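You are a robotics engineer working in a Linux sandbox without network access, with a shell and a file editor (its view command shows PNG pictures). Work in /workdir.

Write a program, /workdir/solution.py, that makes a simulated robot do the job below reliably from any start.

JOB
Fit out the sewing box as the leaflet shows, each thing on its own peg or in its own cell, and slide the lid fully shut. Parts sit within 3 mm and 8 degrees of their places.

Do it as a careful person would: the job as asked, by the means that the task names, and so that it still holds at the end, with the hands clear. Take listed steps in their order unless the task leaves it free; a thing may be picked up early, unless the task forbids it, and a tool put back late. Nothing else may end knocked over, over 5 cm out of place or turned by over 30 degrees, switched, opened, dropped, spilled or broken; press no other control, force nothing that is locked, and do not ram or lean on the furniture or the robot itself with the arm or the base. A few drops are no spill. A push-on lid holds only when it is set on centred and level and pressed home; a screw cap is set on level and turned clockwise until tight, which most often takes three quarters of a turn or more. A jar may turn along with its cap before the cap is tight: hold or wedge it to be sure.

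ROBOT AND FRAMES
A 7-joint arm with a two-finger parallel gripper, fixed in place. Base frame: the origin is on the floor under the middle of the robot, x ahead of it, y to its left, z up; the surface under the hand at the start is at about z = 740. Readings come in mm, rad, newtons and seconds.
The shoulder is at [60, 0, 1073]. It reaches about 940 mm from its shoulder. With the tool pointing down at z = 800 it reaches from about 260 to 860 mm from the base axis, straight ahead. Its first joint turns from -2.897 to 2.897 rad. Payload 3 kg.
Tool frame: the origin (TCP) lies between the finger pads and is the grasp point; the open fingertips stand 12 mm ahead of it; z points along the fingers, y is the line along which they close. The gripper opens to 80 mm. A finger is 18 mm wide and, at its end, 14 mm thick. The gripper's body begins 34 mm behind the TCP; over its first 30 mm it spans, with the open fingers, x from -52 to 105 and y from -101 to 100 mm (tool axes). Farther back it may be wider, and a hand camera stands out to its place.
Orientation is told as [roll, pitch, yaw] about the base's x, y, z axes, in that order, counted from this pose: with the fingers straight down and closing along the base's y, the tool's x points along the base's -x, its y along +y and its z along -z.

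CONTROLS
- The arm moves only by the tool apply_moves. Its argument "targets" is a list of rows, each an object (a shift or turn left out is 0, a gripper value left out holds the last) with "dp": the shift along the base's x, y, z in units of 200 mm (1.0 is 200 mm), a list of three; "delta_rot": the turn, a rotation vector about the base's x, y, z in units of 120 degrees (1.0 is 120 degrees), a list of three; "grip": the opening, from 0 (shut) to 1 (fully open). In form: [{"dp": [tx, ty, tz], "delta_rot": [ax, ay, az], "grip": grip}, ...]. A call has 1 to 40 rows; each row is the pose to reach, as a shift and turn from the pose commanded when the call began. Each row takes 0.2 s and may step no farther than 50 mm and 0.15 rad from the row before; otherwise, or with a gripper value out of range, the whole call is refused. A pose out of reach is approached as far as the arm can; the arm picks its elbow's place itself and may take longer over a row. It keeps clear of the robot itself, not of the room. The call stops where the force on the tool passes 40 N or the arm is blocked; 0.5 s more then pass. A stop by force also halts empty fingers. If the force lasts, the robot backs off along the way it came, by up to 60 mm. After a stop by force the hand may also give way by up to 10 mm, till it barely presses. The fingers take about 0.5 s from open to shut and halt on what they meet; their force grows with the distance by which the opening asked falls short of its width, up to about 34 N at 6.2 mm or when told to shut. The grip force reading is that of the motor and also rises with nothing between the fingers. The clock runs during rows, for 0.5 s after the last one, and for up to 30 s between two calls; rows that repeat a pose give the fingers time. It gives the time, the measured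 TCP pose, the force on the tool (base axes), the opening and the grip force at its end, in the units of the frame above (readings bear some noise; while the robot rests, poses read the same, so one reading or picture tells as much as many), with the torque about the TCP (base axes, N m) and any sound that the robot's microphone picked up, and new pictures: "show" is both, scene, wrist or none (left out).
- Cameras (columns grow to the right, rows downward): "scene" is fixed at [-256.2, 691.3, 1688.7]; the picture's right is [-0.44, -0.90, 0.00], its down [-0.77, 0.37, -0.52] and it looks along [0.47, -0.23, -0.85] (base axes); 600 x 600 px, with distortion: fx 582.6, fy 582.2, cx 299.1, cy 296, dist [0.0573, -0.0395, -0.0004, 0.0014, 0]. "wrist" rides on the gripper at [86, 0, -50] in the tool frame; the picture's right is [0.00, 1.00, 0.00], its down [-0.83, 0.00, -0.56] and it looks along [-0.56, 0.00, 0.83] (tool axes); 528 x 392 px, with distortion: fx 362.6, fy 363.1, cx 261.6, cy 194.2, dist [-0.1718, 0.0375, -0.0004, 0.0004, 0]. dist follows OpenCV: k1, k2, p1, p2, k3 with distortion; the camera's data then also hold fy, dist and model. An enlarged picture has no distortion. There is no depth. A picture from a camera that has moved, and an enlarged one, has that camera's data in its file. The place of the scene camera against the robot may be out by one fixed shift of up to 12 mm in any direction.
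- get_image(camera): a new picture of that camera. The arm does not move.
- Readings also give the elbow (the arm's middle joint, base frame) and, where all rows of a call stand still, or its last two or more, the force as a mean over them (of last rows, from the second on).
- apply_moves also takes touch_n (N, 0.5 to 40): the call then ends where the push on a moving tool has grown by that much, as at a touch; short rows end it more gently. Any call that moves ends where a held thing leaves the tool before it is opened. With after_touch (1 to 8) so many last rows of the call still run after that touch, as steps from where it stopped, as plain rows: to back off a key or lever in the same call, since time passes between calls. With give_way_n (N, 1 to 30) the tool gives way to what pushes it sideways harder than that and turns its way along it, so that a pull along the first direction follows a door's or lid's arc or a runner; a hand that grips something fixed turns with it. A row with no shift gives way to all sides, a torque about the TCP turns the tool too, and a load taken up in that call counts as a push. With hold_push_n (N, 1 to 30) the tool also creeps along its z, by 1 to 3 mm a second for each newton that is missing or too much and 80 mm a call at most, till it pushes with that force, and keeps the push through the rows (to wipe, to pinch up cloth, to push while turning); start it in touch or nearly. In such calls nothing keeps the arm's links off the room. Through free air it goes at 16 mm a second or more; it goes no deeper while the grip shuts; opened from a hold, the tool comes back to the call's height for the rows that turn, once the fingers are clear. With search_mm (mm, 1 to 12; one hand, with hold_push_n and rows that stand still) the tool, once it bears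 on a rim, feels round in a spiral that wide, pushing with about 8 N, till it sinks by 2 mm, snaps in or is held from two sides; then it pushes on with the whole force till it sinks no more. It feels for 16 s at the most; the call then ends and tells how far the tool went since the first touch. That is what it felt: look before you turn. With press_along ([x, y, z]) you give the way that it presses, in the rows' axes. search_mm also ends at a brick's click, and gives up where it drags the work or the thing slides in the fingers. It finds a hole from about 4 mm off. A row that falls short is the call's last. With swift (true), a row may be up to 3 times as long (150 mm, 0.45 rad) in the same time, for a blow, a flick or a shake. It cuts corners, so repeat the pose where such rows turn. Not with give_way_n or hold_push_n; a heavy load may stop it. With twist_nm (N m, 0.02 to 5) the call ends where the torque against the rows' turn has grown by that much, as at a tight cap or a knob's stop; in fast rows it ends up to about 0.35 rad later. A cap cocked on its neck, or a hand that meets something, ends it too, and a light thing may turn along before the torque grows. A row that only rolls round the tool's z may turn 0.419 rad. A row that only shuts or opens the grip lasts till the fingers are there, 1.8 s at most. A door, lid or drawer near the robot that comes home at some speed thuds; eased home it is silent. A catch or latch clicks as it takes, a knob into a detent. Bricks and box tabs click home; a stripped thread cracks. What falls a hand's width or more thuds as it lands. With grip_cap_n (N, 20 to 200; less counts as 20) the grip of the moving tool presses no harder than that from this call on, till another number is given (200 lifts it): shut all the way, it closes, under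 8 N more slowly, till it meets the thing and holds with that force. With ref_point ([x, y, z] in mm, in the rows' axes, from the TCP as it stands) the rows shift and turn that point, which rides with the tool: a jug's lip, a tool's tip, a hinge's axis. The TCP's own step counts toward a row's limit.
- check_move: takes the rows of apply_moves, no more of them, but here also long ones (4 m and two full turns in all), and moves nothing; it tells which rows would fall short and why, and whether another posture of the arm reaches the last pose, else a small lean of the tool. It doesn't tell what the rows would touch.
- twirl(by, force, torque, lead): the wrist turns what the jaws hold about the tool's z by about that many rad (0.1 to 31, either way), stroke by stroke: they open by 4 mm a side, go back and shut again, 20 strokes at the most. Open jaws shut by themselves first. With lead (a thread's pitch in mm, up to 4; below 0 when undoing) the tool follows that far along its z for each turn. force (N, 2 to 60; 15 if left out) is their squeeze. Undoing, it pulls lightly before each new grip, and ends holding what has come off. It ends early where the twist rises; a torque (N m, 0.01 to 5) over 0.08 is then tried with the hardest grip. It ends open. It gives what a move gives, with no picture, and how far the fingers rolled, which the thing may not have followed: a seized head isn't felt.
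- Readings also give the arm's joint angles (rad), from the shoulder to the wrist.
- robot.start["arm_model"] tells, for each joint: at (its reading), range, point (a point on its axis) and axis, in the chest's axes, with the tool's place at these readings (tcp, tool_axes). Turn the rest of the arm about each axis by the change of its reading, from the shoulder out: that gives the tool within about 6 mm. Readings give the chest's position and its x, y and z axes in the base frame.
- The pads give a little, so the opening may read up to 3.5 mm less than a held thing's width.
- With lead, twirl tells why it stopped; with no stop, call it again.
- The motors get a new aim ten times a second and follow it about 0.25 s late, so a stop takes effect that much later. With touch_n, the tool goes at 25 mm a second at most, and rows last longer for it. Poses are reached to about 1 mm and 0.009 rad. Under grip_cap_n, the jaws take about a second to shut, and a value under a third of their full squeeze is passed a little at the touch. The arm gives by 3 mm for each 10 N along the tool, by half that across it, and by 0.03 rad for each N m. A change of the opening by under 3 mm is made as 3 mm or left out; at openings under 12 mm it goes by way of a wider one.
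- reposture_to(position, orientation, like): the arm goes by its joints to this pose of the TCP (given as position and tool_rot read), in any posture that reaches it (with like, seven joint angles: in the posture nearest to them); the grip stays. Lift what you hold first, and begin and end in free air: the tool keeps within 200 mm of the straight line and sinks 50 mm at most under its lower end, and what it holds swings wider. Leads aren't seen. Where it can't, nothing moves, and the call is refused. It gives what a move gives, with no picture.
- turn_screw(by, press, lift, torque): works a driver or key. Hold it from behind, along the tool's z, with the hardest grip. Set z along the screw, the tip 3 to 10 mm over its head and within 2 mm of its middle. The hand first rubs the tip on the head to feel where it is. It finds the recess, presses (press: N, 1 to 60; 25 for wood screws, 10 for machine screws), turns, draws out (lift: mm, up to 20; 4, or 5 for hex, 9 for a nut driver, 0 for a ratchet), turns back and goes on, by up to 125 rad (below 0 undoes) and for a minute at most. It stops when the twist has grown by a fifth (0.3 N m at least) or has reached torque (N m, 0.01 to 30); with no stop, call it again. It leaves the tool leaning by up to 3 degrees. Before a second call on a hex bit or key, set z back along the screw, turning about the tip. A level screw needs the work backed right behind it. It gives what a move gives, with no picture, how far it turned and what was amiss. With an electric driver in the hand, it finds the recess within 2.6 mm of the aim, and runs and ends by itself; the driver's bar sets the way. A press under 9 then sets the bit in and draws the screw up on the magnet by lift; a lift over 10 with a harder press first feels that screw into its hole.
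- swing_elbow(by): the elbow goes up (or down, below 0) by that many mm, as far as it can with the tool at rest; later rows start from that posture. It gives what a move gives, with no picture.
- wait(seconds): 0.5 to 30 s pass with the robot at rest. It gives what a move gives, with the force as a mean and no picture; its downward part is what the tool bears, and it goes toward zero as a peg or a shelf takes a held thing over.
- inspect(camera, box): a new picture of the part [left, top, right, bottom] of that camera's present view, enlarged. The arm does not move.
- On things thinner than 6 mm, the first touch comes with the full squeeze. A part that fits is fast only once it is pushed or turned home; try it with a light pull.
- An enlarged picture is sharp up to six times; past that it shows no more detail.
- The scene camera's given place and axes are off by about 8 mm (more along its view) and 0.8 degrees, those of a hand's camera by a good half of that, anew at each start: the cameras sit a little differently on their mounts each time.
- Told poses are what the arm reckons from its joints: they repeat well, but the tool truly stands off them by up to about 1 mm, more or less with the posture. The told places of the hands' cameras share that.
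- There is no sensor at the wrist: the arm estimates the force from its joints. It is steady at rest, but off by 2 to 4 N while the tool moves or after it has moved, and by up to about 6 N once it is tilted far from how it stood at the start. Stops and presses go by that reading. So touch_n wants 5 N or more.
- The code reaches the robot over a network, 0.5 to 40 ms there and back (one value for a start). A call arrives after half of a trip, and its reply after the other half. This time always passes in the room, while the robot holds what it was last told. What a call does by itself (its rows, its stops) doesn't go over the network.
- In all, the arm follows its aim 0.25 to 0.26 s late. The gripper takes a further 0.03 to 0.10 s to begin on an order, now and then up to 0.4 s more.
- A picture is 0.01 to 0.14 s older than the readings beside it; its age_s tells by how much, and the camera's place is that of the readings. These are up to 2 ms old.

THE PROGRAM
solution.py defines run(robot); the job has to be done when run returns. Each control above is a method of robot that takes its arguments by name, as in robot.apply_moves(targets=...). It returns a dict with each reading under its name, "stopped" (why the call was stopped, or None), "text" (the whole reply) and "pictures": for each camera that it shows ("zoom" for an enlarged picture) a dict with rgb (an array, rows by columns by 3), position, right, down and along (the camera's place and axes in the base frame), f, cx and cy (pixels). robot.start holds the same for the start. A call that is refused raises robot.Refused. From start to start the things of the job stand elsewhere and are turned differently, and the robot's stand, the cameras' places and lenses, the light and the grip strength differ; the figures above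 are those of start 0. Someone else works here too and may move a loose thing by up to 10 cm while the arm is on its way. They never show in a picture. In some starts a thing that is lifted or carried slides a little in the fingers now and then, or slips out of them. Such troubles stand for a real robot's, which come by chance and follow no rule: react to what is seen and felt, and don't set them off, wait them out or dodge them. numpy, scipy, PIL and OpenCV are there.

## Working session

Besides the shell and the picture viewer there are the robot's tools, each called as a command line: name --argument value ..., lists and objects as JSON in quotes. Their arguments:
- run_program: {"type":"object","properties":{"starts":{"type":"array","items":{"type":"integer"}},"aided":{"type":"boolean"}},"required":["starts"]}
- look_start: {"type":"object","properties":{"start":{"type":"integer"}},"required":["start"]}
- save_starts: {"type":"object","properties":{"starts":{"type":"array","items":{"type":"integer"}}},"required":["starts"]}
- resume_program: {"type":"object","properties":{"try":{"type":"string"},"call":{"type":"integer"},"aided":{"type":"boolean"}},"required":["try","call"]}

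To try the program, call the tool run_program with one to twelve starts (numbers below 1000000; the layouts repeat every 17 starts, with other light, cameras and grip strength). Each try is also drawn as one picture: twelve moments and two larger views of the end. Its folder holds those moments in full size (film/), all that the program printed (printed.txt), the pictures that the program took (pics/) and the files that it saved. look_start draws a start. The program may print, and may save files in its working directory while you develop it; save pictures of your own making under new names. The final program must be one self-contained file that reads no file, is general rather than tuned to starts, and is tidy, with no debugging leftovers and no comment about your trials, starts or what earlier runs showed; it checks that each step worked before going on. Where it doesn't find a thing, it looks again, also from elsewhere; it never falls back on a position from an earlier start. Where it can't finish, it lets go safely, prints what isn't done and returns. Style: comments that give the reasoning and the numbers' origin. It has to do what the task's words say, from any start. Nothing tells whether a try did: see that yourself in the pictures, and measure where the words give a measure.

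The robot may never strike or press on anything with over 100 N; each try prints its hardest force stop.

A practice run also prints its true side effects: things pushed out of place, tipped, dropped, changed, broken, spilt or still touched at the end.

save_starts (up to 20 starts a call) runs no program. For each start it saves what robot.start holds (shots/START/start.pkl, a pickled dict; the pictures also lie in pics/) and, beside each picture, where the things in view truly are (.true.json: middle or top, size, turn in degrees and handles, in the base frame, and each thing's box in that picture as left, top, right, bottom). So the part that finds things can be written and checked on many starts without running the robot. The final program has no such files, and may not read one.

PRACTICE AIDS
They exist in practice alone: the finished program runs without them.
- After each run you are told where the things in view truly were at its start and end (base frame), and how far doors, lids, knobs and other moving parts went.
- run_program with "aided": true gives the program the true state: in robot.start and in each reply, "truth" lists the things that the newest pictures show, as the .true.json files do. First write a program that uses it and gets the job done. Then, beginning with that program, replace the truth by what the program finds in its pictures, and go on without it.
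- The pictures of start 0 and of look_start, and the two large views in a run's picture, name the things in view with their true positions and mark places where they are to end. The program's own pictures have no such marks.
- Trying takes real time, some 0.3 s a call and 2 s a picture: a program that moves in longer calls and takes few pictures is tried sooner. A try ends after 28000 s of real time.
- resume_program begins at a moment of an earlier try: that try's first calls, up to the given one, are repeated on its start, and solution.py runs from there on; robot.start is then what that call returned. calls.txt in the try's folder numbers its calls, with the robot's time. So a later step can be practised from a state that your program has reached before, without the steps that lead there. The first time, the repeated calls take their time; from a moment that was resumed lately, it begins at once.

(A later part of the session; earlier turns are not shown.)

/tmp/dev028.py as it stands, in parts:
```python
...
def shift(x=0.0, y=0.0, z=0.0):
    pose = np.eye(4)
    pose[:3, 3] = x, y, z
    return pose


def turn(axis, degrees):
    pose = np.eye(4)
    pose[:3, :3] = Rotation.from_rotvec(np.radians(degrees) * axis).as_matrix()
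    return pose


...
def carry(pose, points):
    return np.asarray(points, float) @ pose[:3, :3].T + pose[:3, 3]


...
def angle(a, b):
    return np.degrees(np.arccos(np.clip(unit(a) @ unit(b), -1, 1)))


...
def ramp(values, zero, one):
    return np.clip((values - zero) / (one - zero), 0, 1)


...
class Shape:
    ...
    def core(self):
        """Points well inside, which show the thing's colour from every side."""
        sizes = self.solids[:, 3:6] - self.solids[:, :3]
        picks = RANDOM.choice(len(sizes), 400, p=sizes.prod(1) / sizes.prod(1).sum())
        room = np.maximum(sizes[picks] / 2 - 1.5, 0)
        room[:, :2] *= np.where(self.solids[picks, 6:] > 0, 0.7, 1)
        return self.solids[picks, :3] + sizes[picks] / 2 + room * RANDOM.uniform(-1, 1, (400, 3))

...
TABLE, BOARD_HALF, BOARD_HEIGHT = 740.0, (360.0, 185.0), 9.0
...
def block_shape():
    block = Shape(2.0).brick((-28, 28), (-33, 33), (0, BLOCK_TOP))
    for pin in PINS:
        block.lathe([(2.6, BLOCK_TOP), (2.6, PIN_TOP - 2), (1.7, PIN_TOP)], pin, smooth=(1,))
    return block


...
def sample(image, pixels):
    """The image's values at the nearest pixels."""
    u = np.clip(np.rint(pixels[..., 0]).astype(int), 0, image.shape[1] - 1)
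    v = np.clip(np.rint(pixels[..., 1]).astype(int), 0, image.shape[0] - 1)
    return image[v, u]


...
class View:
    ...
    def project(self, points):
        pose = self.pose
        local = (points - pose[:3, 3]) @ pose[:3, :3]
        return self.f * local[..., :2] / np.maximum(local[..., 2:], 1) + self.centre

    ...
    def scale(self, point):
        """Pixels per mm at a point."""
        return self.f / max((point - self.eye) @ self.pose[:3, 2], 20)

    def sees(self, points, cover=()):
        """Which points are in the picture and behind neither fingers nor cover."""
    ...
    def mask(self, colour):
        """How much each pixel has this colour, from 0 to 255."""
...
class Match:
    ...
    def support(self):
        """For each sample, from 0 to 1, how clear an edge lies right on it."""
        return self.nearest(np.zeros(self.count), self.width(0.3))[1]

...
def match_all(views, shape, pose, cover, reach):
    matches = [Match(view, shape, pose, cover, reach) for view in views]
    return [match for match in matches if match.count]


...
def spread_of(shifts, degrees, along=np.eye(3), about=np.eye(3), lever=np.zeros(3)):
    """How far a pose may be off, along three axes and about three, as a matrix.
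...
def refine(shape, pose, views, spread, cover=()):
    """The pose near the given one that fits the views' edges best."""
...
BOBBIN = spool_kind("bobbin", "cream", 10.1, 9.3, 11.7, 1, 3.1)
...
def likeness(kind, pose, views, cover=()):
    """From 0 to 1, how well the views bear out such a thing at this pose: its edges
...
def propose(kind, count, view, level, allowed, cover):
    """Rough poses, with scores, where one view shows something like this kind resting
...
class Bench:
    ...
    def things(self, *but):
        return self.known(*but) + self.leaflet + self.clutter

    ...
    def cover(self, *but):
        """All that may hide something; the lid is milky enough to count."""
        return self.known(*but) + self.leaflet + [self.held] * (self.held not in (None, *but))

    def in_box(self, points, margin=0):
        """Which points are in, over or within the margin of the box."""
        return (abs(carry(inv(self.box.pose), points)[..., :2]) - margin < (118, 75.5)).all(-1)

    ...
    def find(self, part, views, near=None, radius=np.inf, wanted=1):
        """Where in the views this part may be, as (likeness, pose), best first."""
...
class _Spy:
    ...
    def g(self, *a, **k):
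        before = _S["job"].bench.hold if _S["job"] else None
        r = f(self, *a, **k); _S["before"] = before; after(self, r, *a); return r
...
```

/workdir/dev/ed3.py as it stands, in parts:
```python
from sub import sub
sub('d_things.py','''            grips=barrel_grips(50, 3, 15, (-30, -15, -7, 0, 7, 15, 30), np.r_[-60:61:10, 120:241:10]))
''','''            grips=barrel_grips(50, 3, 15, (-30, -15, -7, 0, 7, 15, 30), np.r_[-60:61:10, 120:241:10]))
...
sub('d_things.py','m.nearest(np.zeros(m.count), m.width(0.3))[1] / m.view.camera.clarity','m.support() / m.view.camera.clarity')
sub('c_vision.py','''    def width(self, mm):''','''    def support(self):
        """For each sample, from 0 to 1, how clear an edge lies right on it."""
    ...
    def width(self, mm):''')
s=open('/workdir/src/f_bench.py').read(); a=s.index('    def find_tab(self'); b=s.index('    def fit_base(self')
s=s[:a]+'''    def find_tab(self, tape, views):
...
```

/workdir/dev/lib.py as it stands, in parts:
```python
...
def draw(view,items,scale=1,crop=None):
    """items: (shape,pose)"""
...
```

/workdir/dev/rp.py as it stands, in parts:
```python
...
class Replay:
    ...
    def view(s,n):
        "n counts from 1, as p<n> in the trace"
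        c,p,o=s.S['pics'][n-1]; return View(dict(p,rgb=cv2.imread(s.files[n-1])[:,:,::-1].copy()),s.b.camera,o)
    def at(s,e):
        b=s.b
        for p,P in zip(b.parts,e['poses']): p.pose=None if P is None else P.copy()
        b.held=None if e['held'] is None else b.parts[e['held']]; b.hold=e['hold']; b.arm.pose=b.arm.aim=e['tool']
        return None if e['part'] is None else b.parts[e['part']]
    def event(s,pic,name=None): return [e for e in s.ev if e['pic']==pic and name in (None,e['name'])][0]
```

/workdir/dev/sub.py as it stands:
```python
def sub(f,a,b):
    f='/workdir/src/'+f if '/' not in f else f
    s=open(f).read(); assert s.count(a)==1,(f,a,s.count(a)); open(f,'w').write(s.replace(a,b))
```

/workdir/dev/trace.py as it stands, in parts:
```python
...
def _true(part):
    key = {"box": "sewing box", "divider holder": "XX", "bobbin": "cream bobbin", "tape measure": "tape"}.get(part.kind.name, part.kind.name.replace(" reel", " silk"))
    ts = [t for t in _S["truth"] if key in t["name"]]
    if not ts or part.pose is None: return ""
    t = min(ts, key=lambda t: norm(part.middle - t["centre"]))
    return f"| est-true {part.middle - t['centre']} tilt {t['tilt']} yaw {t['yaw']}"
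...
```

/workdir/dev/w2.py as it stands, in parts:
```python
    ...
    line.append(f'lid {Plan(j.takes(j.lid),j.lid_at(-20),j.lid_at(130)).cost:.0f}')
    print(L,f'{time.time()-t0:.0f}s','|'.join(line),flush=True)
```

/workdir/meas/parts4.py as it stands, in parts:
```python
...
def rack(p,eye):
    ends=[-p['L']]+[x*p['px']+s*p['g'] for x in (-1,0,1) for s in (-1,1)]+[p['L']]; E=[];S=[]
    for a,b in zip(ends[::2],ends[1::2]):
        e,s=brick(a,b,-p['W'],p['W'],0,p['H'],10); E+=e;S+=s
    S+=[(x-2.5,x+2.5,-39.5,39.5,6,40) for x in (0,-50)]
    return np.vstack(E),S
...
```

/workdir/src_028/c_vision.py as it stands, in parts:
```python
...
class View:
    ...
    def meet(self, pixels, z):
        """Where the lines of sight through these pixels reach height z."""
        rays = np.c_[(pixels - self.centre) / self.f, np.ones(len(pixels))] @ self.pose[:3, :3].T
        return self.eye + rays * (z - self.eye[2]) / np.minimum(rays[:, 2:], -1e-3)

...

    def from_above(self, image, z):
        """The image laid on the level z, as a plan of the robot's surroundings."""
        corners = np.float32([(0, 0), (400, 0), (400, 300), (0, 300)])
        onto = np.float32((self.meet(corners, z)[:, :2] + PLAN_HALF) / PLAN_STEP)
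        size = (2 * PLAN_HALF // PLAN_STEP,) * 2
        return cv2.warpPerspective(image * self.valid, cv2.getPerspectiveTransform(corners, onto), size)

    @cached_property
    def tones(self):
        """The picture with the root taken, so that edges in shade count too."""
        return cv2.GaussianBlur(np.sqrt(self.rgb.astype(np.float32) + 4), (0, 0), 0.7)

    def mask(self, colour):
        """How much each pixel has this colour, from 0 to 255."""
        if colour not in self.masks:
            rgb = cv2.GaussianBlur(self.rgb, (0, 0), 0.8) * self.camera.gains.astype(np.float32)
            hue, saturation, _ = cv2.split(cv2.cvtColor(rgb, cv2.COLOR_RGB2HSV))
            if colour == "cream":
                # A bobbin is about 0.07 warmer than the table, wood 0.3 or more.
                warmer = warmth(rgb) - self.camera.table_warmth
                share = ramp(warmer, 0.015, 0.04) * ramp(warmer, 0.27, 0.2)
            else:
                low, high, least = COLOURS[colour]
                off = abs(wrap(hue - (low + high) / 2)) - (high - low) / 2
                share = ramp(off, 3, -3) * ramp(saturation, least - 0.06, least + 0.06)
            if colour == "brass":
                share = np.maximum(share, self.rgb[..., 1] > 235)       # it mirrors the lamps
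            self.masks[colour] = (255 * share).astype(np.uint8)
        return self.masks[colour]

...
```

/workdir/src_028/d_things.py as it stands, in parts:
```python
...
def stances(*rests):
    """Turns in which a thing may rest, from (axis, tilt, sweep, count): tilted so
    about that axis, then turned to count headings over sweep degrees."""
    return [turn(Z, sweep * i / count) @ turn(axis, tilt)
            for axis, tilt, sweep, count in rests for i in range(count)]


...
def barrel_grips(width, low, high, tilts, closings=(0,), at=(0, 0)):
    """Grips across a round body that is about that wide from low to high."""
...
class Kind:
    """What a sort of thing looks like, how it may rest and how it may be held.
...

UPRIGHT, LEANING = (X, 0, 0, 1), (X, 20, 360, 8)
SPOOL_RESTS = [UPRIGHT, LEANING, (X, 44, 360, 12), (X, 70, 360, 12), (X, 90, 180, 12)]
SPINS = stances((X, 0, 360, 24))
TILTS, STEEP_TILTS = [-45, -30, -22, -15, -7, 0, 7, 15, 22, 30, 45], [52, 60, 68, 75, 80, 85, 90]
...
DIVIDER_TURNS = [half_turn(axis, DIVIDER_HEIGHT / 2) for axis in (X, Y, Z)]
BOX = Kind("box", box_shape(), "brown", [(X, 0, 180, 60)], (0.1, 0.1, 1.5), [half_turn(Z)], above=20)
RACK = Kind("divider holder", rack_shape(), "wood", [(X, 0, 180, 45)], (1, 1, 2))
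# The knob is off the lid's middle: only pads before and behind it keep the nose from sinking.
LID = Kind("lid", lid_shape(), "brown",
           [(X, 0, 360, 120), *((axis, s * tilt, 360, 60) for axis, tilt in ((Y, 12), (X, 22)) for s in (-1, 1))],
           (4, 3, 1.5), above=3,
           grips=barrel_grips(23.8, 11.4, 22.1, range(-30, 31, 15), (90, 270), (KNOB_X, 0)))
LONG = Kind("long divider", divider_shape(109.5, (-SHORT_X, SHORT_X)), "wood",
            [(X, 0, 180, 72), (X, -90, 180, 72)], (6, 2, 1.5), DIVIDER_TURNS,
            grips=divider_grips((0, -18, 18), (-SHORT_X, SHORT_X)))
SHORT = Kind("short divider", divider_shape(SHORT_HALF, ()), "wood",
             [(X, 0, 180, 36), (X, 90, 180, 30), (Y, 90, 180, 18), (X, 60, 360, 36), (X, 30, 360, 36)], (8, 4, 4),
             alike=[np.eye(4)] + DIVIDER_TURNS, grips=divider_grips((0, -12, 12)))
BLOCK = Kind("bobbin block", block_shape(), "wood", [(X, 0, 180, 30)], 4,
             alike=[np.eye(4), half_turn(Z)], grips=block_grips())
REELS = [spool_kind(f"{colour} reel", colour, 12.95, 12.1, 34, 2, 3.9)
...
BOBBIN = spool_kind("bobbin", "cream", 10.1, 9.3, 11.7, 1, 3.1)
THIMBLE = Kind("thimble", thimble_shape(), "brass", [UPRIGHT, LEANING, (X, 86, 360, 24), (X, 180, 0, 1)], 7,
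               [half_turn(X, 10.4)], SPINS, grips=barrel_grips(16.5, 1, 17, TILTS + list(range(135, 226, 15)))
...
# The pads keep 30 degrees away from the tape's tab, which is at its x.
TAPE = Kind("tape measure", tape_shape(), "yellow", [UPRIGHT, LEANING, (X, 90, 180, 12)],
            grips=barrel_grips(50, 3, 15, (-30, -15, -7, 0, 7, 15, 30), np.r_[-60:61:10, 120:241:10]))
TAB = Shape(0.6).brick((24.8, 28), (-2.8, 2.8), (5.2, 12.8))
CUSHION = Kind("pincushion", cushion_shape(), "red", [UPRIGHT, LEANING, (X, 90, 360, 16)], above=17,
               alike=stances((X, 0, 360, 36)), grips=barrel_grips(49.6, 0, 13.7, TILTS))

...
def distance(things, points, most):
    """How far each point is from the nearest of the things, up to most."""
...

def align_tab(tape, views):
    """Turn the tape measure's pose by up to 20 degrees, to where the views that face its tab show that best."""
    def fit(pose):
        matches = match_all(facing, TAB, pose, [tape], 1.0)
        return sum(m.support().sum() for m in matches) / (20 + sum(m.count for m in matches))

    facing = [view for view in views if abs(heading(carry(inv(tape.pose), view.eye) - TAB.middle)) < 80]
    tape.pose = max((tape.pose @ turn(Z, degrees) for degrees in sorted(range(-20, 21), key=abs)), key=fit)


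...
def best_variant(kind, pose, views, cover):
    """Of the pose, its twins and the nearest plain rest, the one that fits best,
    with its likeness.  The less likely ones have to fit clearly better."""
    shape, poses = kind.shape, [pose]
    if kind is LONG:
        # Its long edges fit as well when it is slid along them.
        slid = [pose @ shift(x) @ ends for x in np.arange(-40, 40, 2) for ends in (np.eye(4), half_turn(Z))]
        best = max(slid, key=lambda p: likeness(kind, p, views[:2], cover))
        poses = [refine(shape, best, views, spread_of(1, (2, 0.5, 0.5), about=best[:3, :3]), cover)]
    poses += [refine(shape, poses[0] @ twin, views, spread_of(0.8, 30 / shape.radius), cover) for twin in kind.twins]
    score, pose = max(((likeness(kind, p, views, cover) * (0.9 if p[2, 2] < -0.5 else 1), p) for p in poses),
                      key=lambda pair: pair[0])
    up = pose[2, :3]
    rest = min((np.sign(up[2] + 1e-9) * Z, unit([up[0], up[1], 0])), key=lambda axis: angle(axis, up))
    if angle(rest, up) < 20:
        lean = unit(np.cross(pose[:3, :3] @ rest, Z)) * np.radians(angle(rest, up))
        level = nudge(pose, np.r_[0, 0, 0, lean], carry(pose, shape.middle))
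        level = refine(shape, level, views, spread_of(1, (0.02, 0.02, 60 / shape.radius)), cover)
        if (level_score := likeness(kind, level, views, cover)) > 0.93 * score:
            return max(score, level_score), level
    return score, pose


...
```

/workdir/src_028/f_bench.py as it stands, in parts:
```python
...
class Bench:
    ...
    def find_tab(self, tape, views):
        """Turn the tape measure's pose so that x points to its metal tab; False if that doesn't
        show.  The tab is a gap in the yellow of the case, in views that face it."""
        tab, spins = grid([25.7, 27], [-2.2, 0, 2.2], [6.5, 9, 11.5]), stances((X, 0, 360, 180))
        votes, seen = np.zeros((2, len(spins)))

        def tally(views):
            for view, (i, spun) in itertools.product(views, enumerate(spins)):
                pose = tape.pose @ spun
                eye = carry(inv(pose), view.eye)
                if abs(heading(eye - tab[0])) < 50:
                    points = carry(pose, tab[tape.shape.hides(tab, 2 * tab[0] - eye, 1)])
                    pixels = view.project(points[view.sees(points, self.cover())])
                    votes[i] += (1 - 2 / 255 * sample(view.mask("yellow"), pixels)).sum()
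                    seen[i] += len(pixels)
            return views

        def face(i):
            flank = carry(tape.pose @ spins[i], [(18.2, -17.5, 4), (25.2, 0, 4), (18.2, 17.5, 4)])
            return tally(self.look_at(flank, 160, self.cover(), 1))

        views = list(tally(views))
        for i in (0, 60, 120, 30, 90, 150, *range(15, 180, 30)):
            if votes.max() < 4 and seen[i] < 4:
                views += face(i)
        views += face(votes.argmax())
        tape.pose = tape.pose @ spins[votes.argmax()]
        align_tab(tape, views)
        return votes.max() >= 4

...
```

View /workdir/v/a.png

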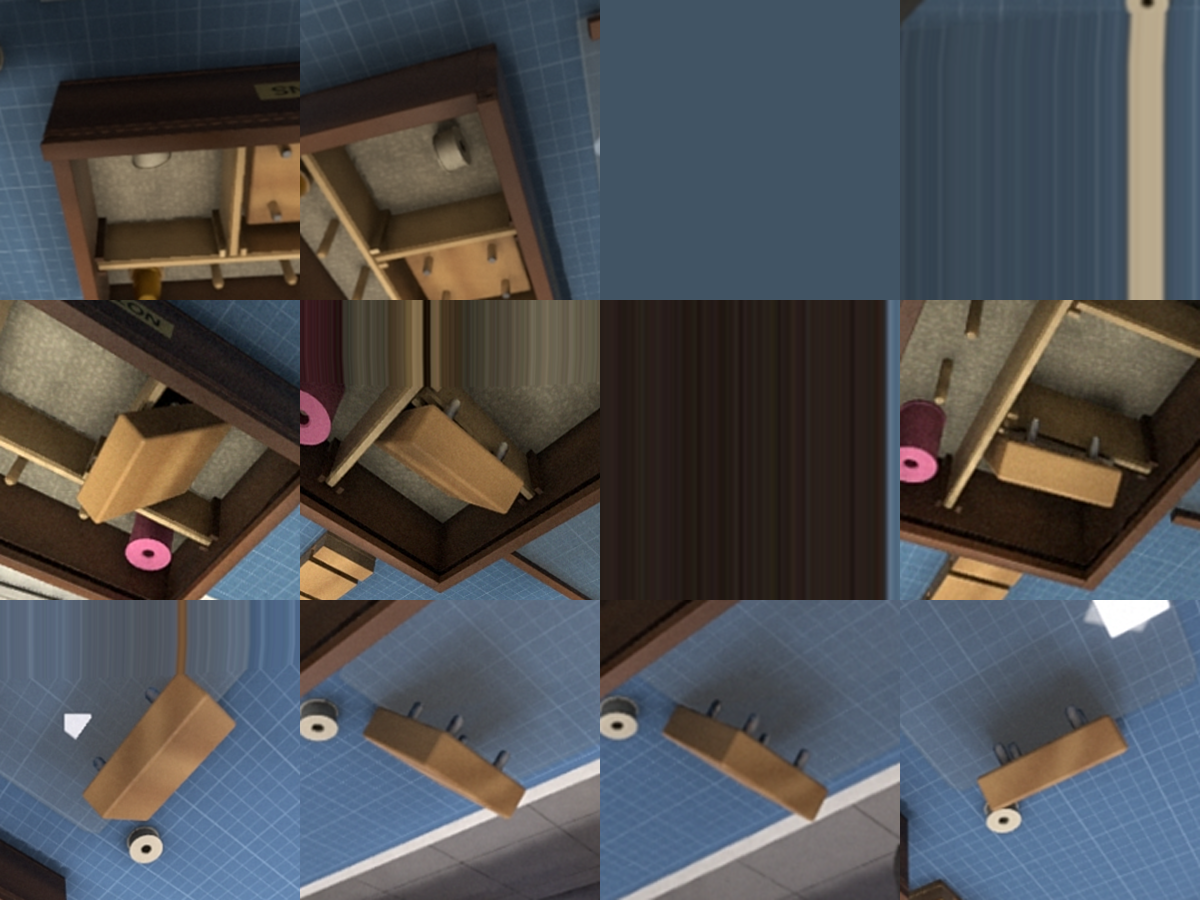

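```bash
cd /workdir/dev && grep -n "locate bobbin" ../runs/030_start3[45]/trace.txt ../runs/030_start43/trace.txt | grep -v block | cut -c1-200; cat > t1.py <<'E'
from rp import *
R=Replay('030_start38'); part=R.at(R.event(103,'locate')); b=R.b; B=b.box.pose
ims=[];ms=[]
for n in range(64,104):
    v=R.view(n); p=carry(B,(77,-41,15))
    if v.sees(p[None],b.cover(part))[0]:
        print(n,round(v.scale(p),2),end='; ')
        if len(ims)<8:
            ims.append(cv2.resize(draw(v,[],crop=(p,40,200)),(200,200))); rgb=v.rgb; v.rgb=np.dstack([v.mask('cream')]*3); ms.append(cv2.resize(draw(v,[],crop=(p,40,200)),(200,200))); v.rgb=rgb
cv2.imwrite('../v/a.png',np.vstack([np.hstack(ims),np.hstack(ms)]))
E
OMP_NUM_THREADS=1 timeout 300 python3 t1.py
```

```text
../runs/030_start34/trace.txt:53:[425s p67] locate bobbin fit0.71 [ 198.6 -245.1    5.8] tilt 0 yaw 0 | est-true [-1.3  0.1 -1.1] tilt 0 yaw 167.0
../runs/030_start34/trace.txt:58:[460s p72] locate bobbin fit0.00 find0.74 fit0.70 [ 199.2 -245.4    6.6] tilt 0 yaw -165 | est-true [-1.1 -0.5 -0.4] tilt 0 yaw 169.0
../runs/030_start35/trace.txt:44:[376s p60] locate bobbin fit0.74 [ 230.9 -140.     6.6] tilt 0 yaw -0 | est-true [ 0.2 -0.4 -0.7] tilt 0 yaw 127.0
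../runs/030_start35/trace.txt:49:[411s p65] locate bobbin fit0.03 find0.77 fit0.72 [ 155.2 -100.1    6.4] tilt 0 yaw 150 | est-true [-0.1 -0.6 -0.8] tilt 0 yaw 100.0
../runs/030_start43/trace.txt:45:[402s p62] locate bobbin fit0.74 [ 206.9 -203.3    6.9] tilt 0 yaw -0 | est-true [-1.3 -0.3 -0.3] tilt 0 yaw -38.0
../runs/030_start43/trace.txt:50:[450s p67] locate bobbin fit0.02 find find0.36,0.26,0.24 fit0.30 [ 81.2 -29.8  11.5] tilt 0 yaw 120 | est-true [-1.2  0.1 -0.6] tilt 180 yaw 148.0
../runs/030_start43/trace.txt:55:[486s p71] locate bobbin fit0.75 [ 268.2 -148.1    6.6] tilt 0 yaw -0 | est-true [-1.1  0.  -0.9] tilt 180 yaw -16.0
65 1.64; 66 1.22; 70 2.16; 77 1.11; 82 1.0; 88 1.35; 89 1.53; 90 1.24; 91 1.08; 92 1.08; 96 1.1; 97 1.1; 101 1.49; 102 1.9; 103 1.58; 
```

View /workdir/v/a.png

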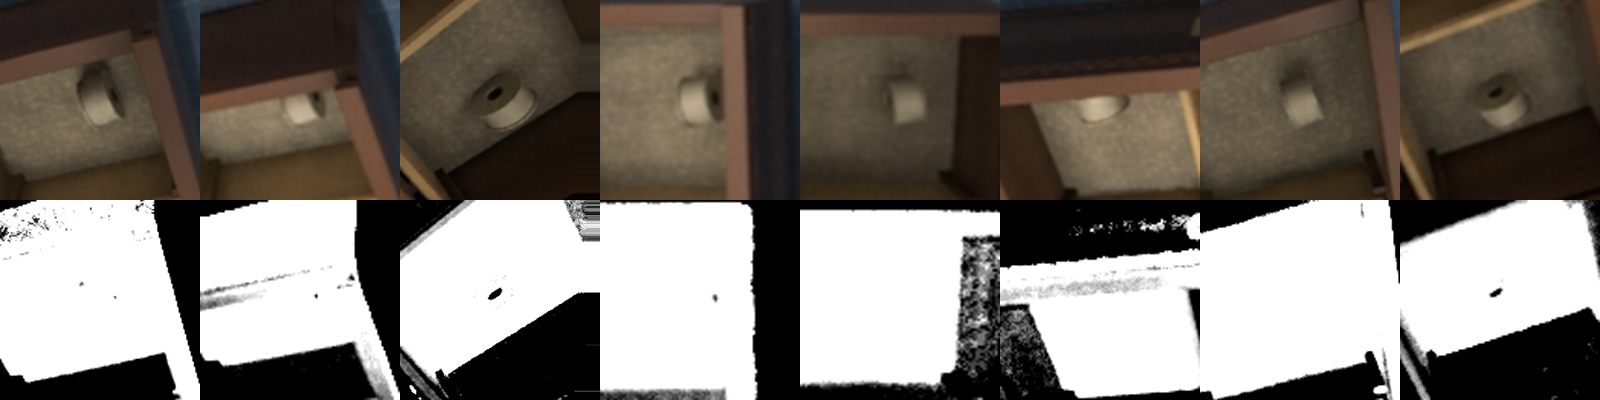

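```bash
cd /workdir/dev && cat > t1.py <<'E'
from rp import *
R=Replay('030_start38'); part=R.at(R.event(103,'locate')); b=R.b; B=b.box.pose; cover=b.cover(part)
def parts(kind,pose,views):
    edges=[];ins=[];outs=[]
    for m in match_all(views, kind.shape, pose, cover, 1.0):
        ways = np.rint(np.angle(m.normals @ [1, 1j]) * 4 / np.pi).astype(int) % 4
        shares = np.bincount(ways)[ways] ** -0.5
        edges.append(m.support()/m.view.camera.clarity*shares/shares.mean()); mask, core = m.view.mask(kind.colour), carry(pose, kind.core)
        ins.append(sample(mask, m.view.project(core[m.view.sees(core, cover)])) / 255)
        outs.append(1 - sample(mask, m.pixels + m.outward * (2 + m.scale))[m.outward.any(1)] / 255)
    e,i,o=map(np.concatenate,(edges,ins,outs)); return np.array([e.sum()/(len(e)+10),i.mean(),o.mean()])
for ns in ((64,65),(69,70),(88,89,90),(101,102,103)):
    views=[R.view(n) for n in ns]; p=carry(B,(77,-41,16))
    best=max(((likeness(BOBBIN,q,views,cover),q) for q in [refine(BOBBIN.shape,shift(*p)@turn(Z,a)@turn(X,90)@shift(z=-5.85),views,spread_of(3,7),cover) for a in range(0,180,15)]),key=lambda x:x[0])
    print(ns,'true',round(best[0],2),carry(inv(B)@best[1],BOBBIN.shape.middle),parts(BOBBIN,best[1],views))
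    t=time.time(); f=b.find(part,views,b.box.middle,140)
    for s,q in f[:4]: print('   ',round(s,2),carry(inv(B)@q,BOBBIN.shape.middle),round(angle(q[:3,2],Z)),parts(BOBBIN,q,views))
    print(time.time()-t)
E
OMP_NUM_THREADS=1 timeout 500 python3 t1.py
```

```text
(64, 65) true 0.19 [ 77.12 -41.67  15.25] [0.41 1.   0.01]
    0.23 [17.2  15.92 44.71] 60 [0.33 0.87 0.47]
    0.19 [-34.33  53.38  12.06] 38 [0.27 1.   0.47]
    0.17 [-26.93 -45.12  54.42] 37 [0.25 0.77 0.51]
    0.16 [-17.5   20.65  34.14] 0 [0.22 0.98 0.51]
3.4562408924102783
(69, 70) true 0.21 [ 76.97 -40.9   16.72] [0.43 0.92 0.07]
    0.24 [-59.8   50.66  37.68] 37 [0.29 0.98 0.18]
    0.21 [ 76.89 -40.67  16.8 ] 90 [0.4  0.92 0.07]
    0.17 [ 73.74 -32.2   29.2 ] 43 [0.29 0.93 0.22]
4.686152935028076
(88, 89, 90) true 0.17 [ 77.07 -41.27  14.34] [0.38 0.99 0.  ]
    0.16 [-54.64  48.05  10.88] 1 [0.15 1.   0.13]
9.738032341003418
(101, 102, 103) true 0.16 [ 77.19 -41.63  15.03] [0.34 1.   0.01]
9.742700338363647
```

```bash
cd /workdir/dev && grep -h -A12 "SLOT" ../runs/028_start5[49]/trace.txt | grep -v "^--" | cut -c1-190 | head -50; cat > t1.py <<'E'
from rp import *
R=Replay('028_start58'); b=R.b; ims=[]
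for n in (58,69):
    R.at(R.event(n,'hold')); v=R.view(n); rack=R.job.rack
    ims.append(cv2.resize(draw(v,[(rack.shape,rack.pose),(b.held.shape,b.held.pose)],crop=(rack.middle,110,450)),(450,450)))
for n in (70,):
    v=R.view(n); ims.append(cv2.resize(draw(v,[(rack.shape,rack.pose)],crop=(rack.middle,110,450)),(450,450)))
cv2.imwrite('../v/a.png',np.hstack(ims))
E
OMP_NUM_THREADS=1 timeout 500 python3 t1.py
```

```text
(no output)
```

View /workdir/v/a.png

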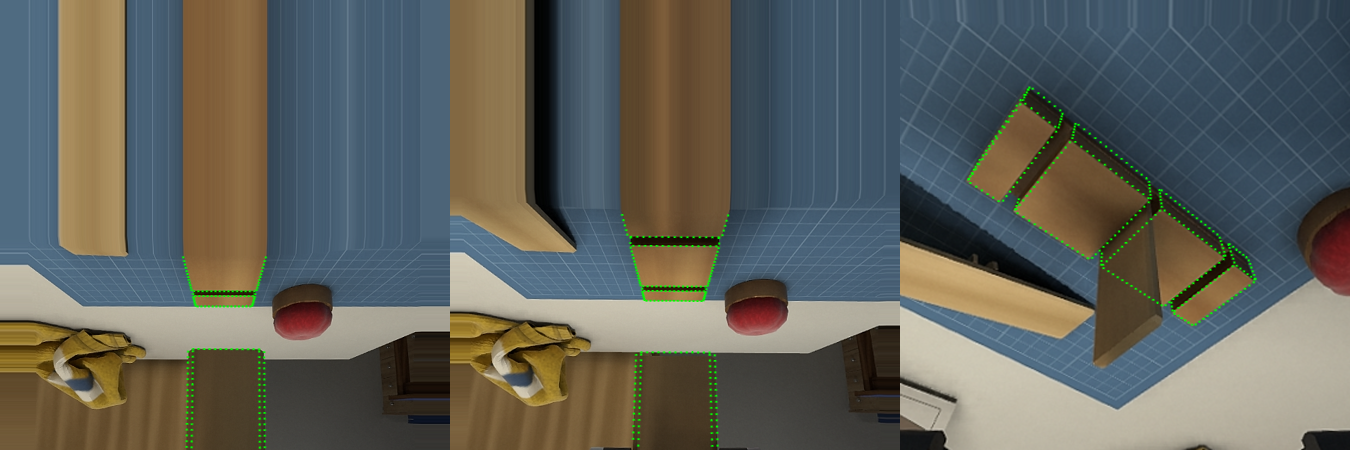

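```bash
cd /workdir/dev && cat sub.py && cat > e1.py <<'E'
from sub import sub
D='d_things.py'
sub(D,'''    """Turns in which a thing may rest, from (axis, tilt, sweep, count): tilted so
    about that axis, then turned to count headings over sweep degrees."""
    return [turn(Z, sweep * i / count) @ turn(axis, tilt)
            for axis, tilt, sweep, count in rests for i in range(count)]
''','''    """Turns in which a thing may rest, from (roll, pitch, sweep, count): rolled so about x,
    pitched about y, and then turned to count headings over sweep degrees."""
    return [turn(Z, sweep * i / count) @ turn(Y, pitch) @ turn(X, roll)
            for roll, pitch, sweep, count in rests for i in range(count)]
''')
sub(D,'''UPRIGHT, LEANING = (X, 0, 0, 1), (X, 20, 360, 8)
SPOOL_RESTS = [UPRIGHT, LEANING, (X, 44, 360, 12), (X, 70, 360, 12), (X, 90, 180, 12)]
SPINS = stances((X, 0, 360, 24))''','''UPRIGHT, LEANING = (0, 0, 0, 1), (20, 0, 360, 8)
SPOOL_RESTS = [UPRIGHT, LEANING, (44, 0, 360, 12), (70, 0, 360, 12), (90, 0, 180, 12)]
SPINS = stances((0, 0, 360, 24))''')
sub(D,'[(X, 0, 180, 60)]','[(0, 0, 180, 60)]')
sub(D,'[(X, 0, 180, 45)]','[(0, 0, 180, 45)]')
sub(D,'''           [(X, 0, 360, 120), *((axis, s * tilt, 360, 60) for axis, tilt in ((Y, 12), (X, 22)) for s in (-1, 1))],''',
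'''           [(0, 0, 360, 120), (0, -12, 360, 60), (0, 12, 360, 60), (-22, 0, 360, 60), (22, 0, 360, 60)],''')
sub(D,'''            [(X, 0, 180, 72), (X, -90, 180, 72)], (6, 2, 1.5), DIVIDER_TURNS,
''','''            [(0, 0, 180, 72), (-90, 0, 180, 72), (-45, 0, 360, 120),
             *((roll, pitch, 360, 120) for roll in (0, -60, -90, -120) for pitch in (9, 18))],
            (6, 2, 1.5), DIVIDER_TURNS,
''')
sub(D,'''             [(X, 0, 180, 36), (X, 90, 180, 30), (Y, 90, 180, 18), (X, 60, 360, 36), (X, 30, 360, 36)], (8, 4, 4),
''','''             [(0, 0, 180, 36), (90, 0, 180, 30), (0, 90, 180, 18), (60, 0, 360, 36), (30, 0, 360, 36),
              *((roll, pitch, 360, 36) for roll in (0, 60, 90, 120) for pitch in (22, 45))], (8, 4, 4),
''')
sub(D,'''BLOCK = Kind("bobbin block", block_shape(), "wood", [(X, 0, 180, 30)], 4,
''','''# Tumbled, the block may rest on a side, on its pins, or (at 132 degrees) on two pins and an edge.
BLOCK = Kind("bobbin block", block_shape(), "wood",
             [(0, 0, 180, 30), (180, 0, 180, 18),
              *((*tilts, 360, 36) for tilt in (20, 42, 65, 90, 112, 132, 156) for tilts in ((tilt, 0), (0, tilt)))], 4,
''')
sub(D,'(X, 86, 360, 24), (X, 180, 0, 1)','(86, 0, 360, 24), (180, 0, 0, 1)')
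sub(D,'LEANING, (X, 90, 180, 12)],\n            grips=barrel_grips(50','LEANING, (90, 0, 180, 12)],\n            grips=barrel_grips(50')
sub(D,'(X, 90, 360, 16)','(90, 0, 360, 16)')
sub(D,'stances((X, 0, 360, 36))','stances((0, 0, 360, 36))')
sub('f_bench.py','stances((X, 0, 360, 180))','stances((0, 0, 360, 180))')
sub(D,'''def align_tab(''','''def could_rest(shape, pose, others):
    """Whether a thing at this pose is neither inside the others nor in mid-air, give or take a fit's error."""
    points = carry(pose, shape.edges[:, :3])
    borne = points[:, 2].min() < TABLE + BOARD_HEIGHT + 5 or distance(others, points - 4 * Z, 2).min() < 1
    return borne and (distance(others, points, 1) < -1.5).mean() < 0.1


def align_tab(''')
sub(D,'''    with its likeness.  The less likely ones have to fit clearly better."""''','''    with its likeness.  The less likely ones have to fit clearly better, and one that
    couldn't rest so counts for less; of the lid that isn't known, as the box's shape has no grooves."""''')
sub(D,'''            return max(score, level_score), level
    return score, pose
''','''            score, pose = max(score, level_score), level
    return score * (1 if kind is LID or could_rest(shape, pose, cover) else 0.6), pose
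''')
sub('c_vision.py','''                share = ramp(warmer, 0.015, 0.04) * ramp(warmer, 0.27, 0.2)
''','''                share = ramp(warmer, 0.015, 0.04) * ramp(warmer, 0.27, 0.2)
                share *= 1 - self.plain_felt(share)
''')
sub('c_vision.py','''    @cached_property
    def plain_board(self):''','''    def plain_felt(self, cream):
        """The felt in the box is cream too: patches wider than a bobbin, where their brightness is even."""
        size = 2 * round(15 * self.scale(self.meet(self.centre[None], TABLE)[0])) + 1
        felt = cv2.morphologyEx(cv2.medianBlur(np.uint8(cream > 0.5), 7), cv2.MORPH_OPEN, np.ones((size, size)))
        grey = cv2.GaussianBlur(self.rgb[..., 1], (0, 0), 1.2)
        return felt * ramp(abs(grey / (cv2.medianBlur(grey, size) + 0.5) - 1), 0.12, 0.06)

    @cached_property
    def plain_board(self):''')
E
python3 e1.py && cat > t2.py <<'E'
from rp import *
R=Replay('030_start38'); part=R.at(R.event(103,'locate')); b=R.b; B=b.box.pose
ims=[];ms=[]
for n in (65,66,70,77,88,89,101,102):
    v=R.view(n); p=carry(B,(77,-41,15))
    ims.append(cv2.resize(draw(v,[],crop=(p,50,200)),(200,200))); rgb=v.rgb; v.rgb=np.dstack([v.mask('cream')]*3); ms.append(cv2.resize(draw(v,[],crop=(p,50,200)),(200,200))); v.rgb=rgb
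cv2.imwrite('../v/a.png',np.vstack([np.hstack(ims),np.hstack(ms)]))
E
OMP_NUM_THREADS=1 timeout 500 python3 t1.py >/dev/null 2>&1; OMP_NUM_THREADS=1 timeout 500 python3 t2.py
```

```text
def sub(f,a,b):
    f='/workdir/src/'+f if '/' not in f else f
    s=open(f).read(); assert s.count(a)==1,(f,a,s.count(a)); open(f,'w').write(s.replace(a,b))
```

View /workdir/v/a.png

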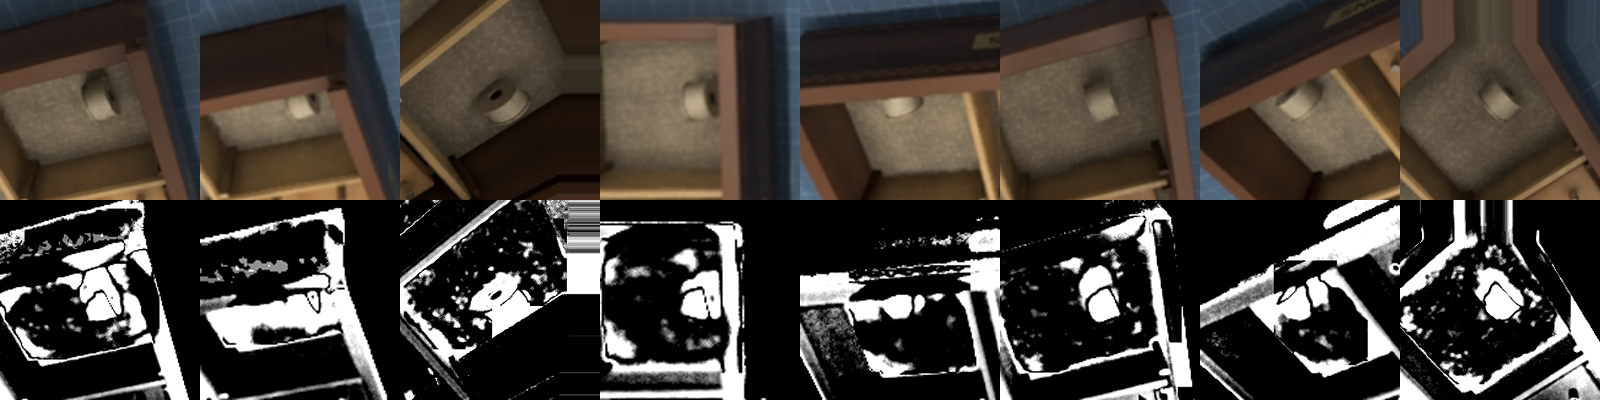

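```bash
cd /workdir/dev && cat > lost.py <<'E'
from rp import *
KEY={"bobbin":"cream bobbin","tape measure":"tape"}
cases=[a.split(':') for a in sys.argv[1:]]
for d,pic,*rest in cases:
    R=Replay(d); pic=int(pic); e=[x for x in R.ev if x['pic']==pic and x['name']=='let'][0]; part=R.at(e); b=R.b
    last=carry(e['tool']@e['hold'],part.shape.middle); b.held=None; B=b.box.pose
    key=KEY.get(part.kind.name,part.kind.name.replace(' reel',' silk'))
    nxt=[x for x in R.ev if x['pic']>pic and x['name']=='locate'][0]
    ts=[t for t in nxt['truth'] if key in t['name'] and not (key=='cream bobbin' and 'block' in t['name'])]
    if ts: t=min(ts,key=lambda t:norm(t['centre']-last)); print(d,pic,part.kind.name,'truth',carry(inv(B),t['centre']).round(),t['tilt'],t['yaw'])
    else: print(d,pic,part.kind.name,'no truth')
    for ns in ([(1,2),(3,4)] if not rest else [tuple(map(int,r.split(','))) for r in rest]):
        views=[R.view(pic+n) for n in ns]; t0=time.time(); f=b.find(part,views,np.r_[last[:2],748])
        print('   ',ns,f'{time.time()-t0:.0f}s',*[f"{s:.2f} {carry(inv(B)@q,part.shape.middle).round()} t{angle(q[:3,2],Z):.0f} p{90-angle(q[:3,0],Z):.0f};" for s,q in f[:3]],flush=True)
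E
export OMP_NUM_THREADS=1; (timeout 560 python3 lost.py 030_start38:63:1,2:3,4:6,7:25,26,27 030_start43:63 030_start44:43 030_start44:86 030_start36:59 > /tmp/a.txt 2>&1 &) ; timeout 560 python3 lost.py 028_start53:19 028_start58:19 028_start55:19 028_start51:17 028_start53:26 028_start51:65 ; cat /tmp/a.txt
```

```text
028_start53 19 long divider truth [-90. -13.  50.] 89 -49.0
    (1, 2) 127s 0.33 [-90. -12.  51.] t90 p24; 0.24 [-17.  59.  47.] t17 p-9; 0.23 [-447.  213.   47.] t19 p-19;
    (3, 4) 45s 0.33 [-91. -12.  51.] t90 p24; 0.24 [-3. 66. 35.] t19 p-0;
028_start58 19 long divider truth [-199.  -40.   34.] 90 -93.0
    (1, 2) 15s 0.47 [-202.  -41.   33.] t90 p18; 0.28 [-505. -408.   14.] t0 p-0; 0.16 [-490. -412.   12.] t0 p-0;
    (3, 4) 8s 0.28 [-372.  109.   42.] t70 p23; 0.22 [-209.  -49.   43.] t20 p-18;
030_start38 63 bobbin truth [ 77. -41.  15.] 90 -36.0
    (1, 2) 3s 0.19 [-18.  58.   9.] t47 p-9; 0.17 [ 7. 23. 32.] t0 p-0; 0.13 [-37.  59.   8.] t49 p-7;
    (3, 4) 3s 0.24 [-86. -45.  14.] t24 p-0; 0.19 [-86. -30.  14.] t24 p-1; 0.13 [-42.  30.  44.] t90 p-0;
    (6, 7) 3s 0.34 [ 77. -41.  17.] t90 p-0; 0.19 [-64.  49.  32.] t36 p-6; 0.15 [  28. -274.    8.] t40 p-4;
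    (25, 26, 27) 9s 0.24 [283. 101.   9.] t43 p1; 0.22 [-78.  59.  16.] t90 p-0;
030_start43 63 bobbin truth [ 82. -29.  12.] 180 148.0
    (1, 2) 2s 0.59 [ 82. -30.  11.] t0 p-0; 0.26 [ 123. -293.    8.] t75 p-1; 0.20 [ 186. -307.    8.] t43 p-0;
    (3, 4) 1s 0.45 [ 81. -30.  11.] t0 p0; 0.22 [ 205. -277.    8.] t78 p2;
030_start44 43 thimble truth [85. 43. 31.] 0 -165.0
    (1, 2) 9s 0.21 [95. 41. 45.] t12 p8; 0.16 [231. 103.   7.] t90 p0; 0.16 [-26. -57.  35.] t5 p4;
    (3, 4) 6s 0.28 [96. 40. 43.] t5 p3; 0.20 [98.  3. 36.] t90 p-0; 0.18 [-23.   5.  32.] t5 p2;
030_start44 86 bobbin block truth [-51. -18.  32.] 130 49.0
    (1, 2) 31s 0.30 [ 3. -0. 53.] t46 p-3; 0.29 [-52. -18.  32.] t130 p1; 0.22 [-433.  175.   27.] t111 p-1;
    (3, 4) 31s 0.26 [-52. -17.  32.] t131 p1; 0.22 [ 67. -26.  59.] t133 p-47; 0.17 [-158.  -35.   32.] t42 p1;
030_start36 59 bobbin block truth [ -95. -176.   27.] 134 136.0
    (1, 2) 19s 0.49 [ -96. -176.   26.] t135 p-45; 0.32 [-10.  46.  49.] t86 p-85; 0.30 [-1. -0. 65.] t116 p-64;
    (3, 4) 23s 0.39 [ -96. -177.   25.] t134 p-46; 0.20 [ 13. -39.  54.] t160 p-4; 0.17 [-159.  -39.   26.] t135 p-45;Traceback (most recent call last):
  File "/workdir/dev/lost.py", line 5, in <module>
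    R=Replay(d); pic=int(pic); e=[x for x in R.ev if x['pic']==pic and x['name']=='let'][0]; part=R.at(e); b=R.b
                                 ~~~~~~~~~~~~~~~~~~~~~~~~~~~~~~~~~~~~~~~~~~~~~~~~~~~~~~~^^^
IndexError: list index out of range
```

```bash
cd /workdir/dev && grep -h "DROPPED" ../runs/028_start55/trace.txt | cut -c1-80; cat > t3.py <<'E'
from rp import *
R=Replay('030_start38'); part=R.at(R.event(103,'locate')); b=R.b; B=b.box.pose; cover=b.cover(part); kind=part.kind
true=carry(B,(77,-41,16)); others=b.things(part)
for ns in ((64,65),(66,67),(88,89,90),(101,102,103)):
    views=[R.view(n) for n in ns]
    rough=[g for v in views for lv in (754,768,782) for g in propose(kind,len(kind.stances),v,lv,lambda p:b.in_box(p)&(distance(others,p,1)>0),cover)]
    rough.sort(key=lambda g:-g[0]); print(ns,len(rough))
    def borne(p):
        pts=carry(p,kind.shape.edges[:,:3]); return distance(cover,pts-8*Z,2).min()<1 and (distance(cover,pts,1)<-1.5).mean()<.15
    k=0
    for i,(s,p,v) in enumerate(rough[:400]):
        ok=borne(p); k+=ok
        m=carry(p,kind.shape.middle)
        if i<4 or (norm(m-true)<7 and angle(p[:3,2],Z)>60):
            print('  ',i,k,round(s,2),carry(inv(B),m).round(),round(angle(p[:3,2],Z)),ok)
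            if i>=4: break
E
OMP_NUM_THREADS=1 timeout 500 python3 t3.py
```

```text
[113s p21]   DROPPED off home [-91.1 -16.3  65.9] force [-0.5, -0.3, -0.9] q [ 2
[384s p51]   DROPPED off home [-3.2 79.4 66.4] force [-0.3, -0.6, 2.3] q [-4  3 
[926s p129]   DROPPED off home [-11.7 236.9  65.9] force [-0.5, 0.2, 0.9] q [ 1 
(64, 65) 2320
   0 1 0.39 [-29.  47.  17.] 44 True
   1 2 0.39 [-37. -42.  45.] 44 True
   2 3 0.38 [-37. -24.  45.] 44 True
   3 3 0.37 [-58. -11.  31.] 44 False
   87 72 0.25 [ 78. -43.  16.] 90 True
(66, 67) 1317
   0 1 0.37 [-87. -45.  15.] 20 True
   1 2 0.35 [-24.  27.  31.] 70 True
   2 3 0.35 [-46.  37.  17.] 70 True
   3 4 0.35 [-86. -43.  15.] 20 True
   171 123 0.23 [ 75. -40.  17.] 70 True
(88, 89, 90) 4302
   0 0 0.4 [-42. -15.  16.] 90 False
   1 0 0.4 [ -6. -64.  30.] 90 False
   2 0 0.38 [-50.  30.  43.] 20 False
   3 1 0.37 [-40. -24.  30.] 90 True
   42 28 0.31 [ 77. -40.  16.] 90 True
(101, 102, 103) 4792
   0 1 0.34 [66. 27. 31.] 70 True
   1 2 0.33 [-59.   6.  31.] 70 True
   2 2 0.32 [23. 37. 31.] 44 False
   3 3 0.32 [-70.  21.  45.] 44 True
   56 45 0.27 [ 76. -43.  16.] 90 True
```

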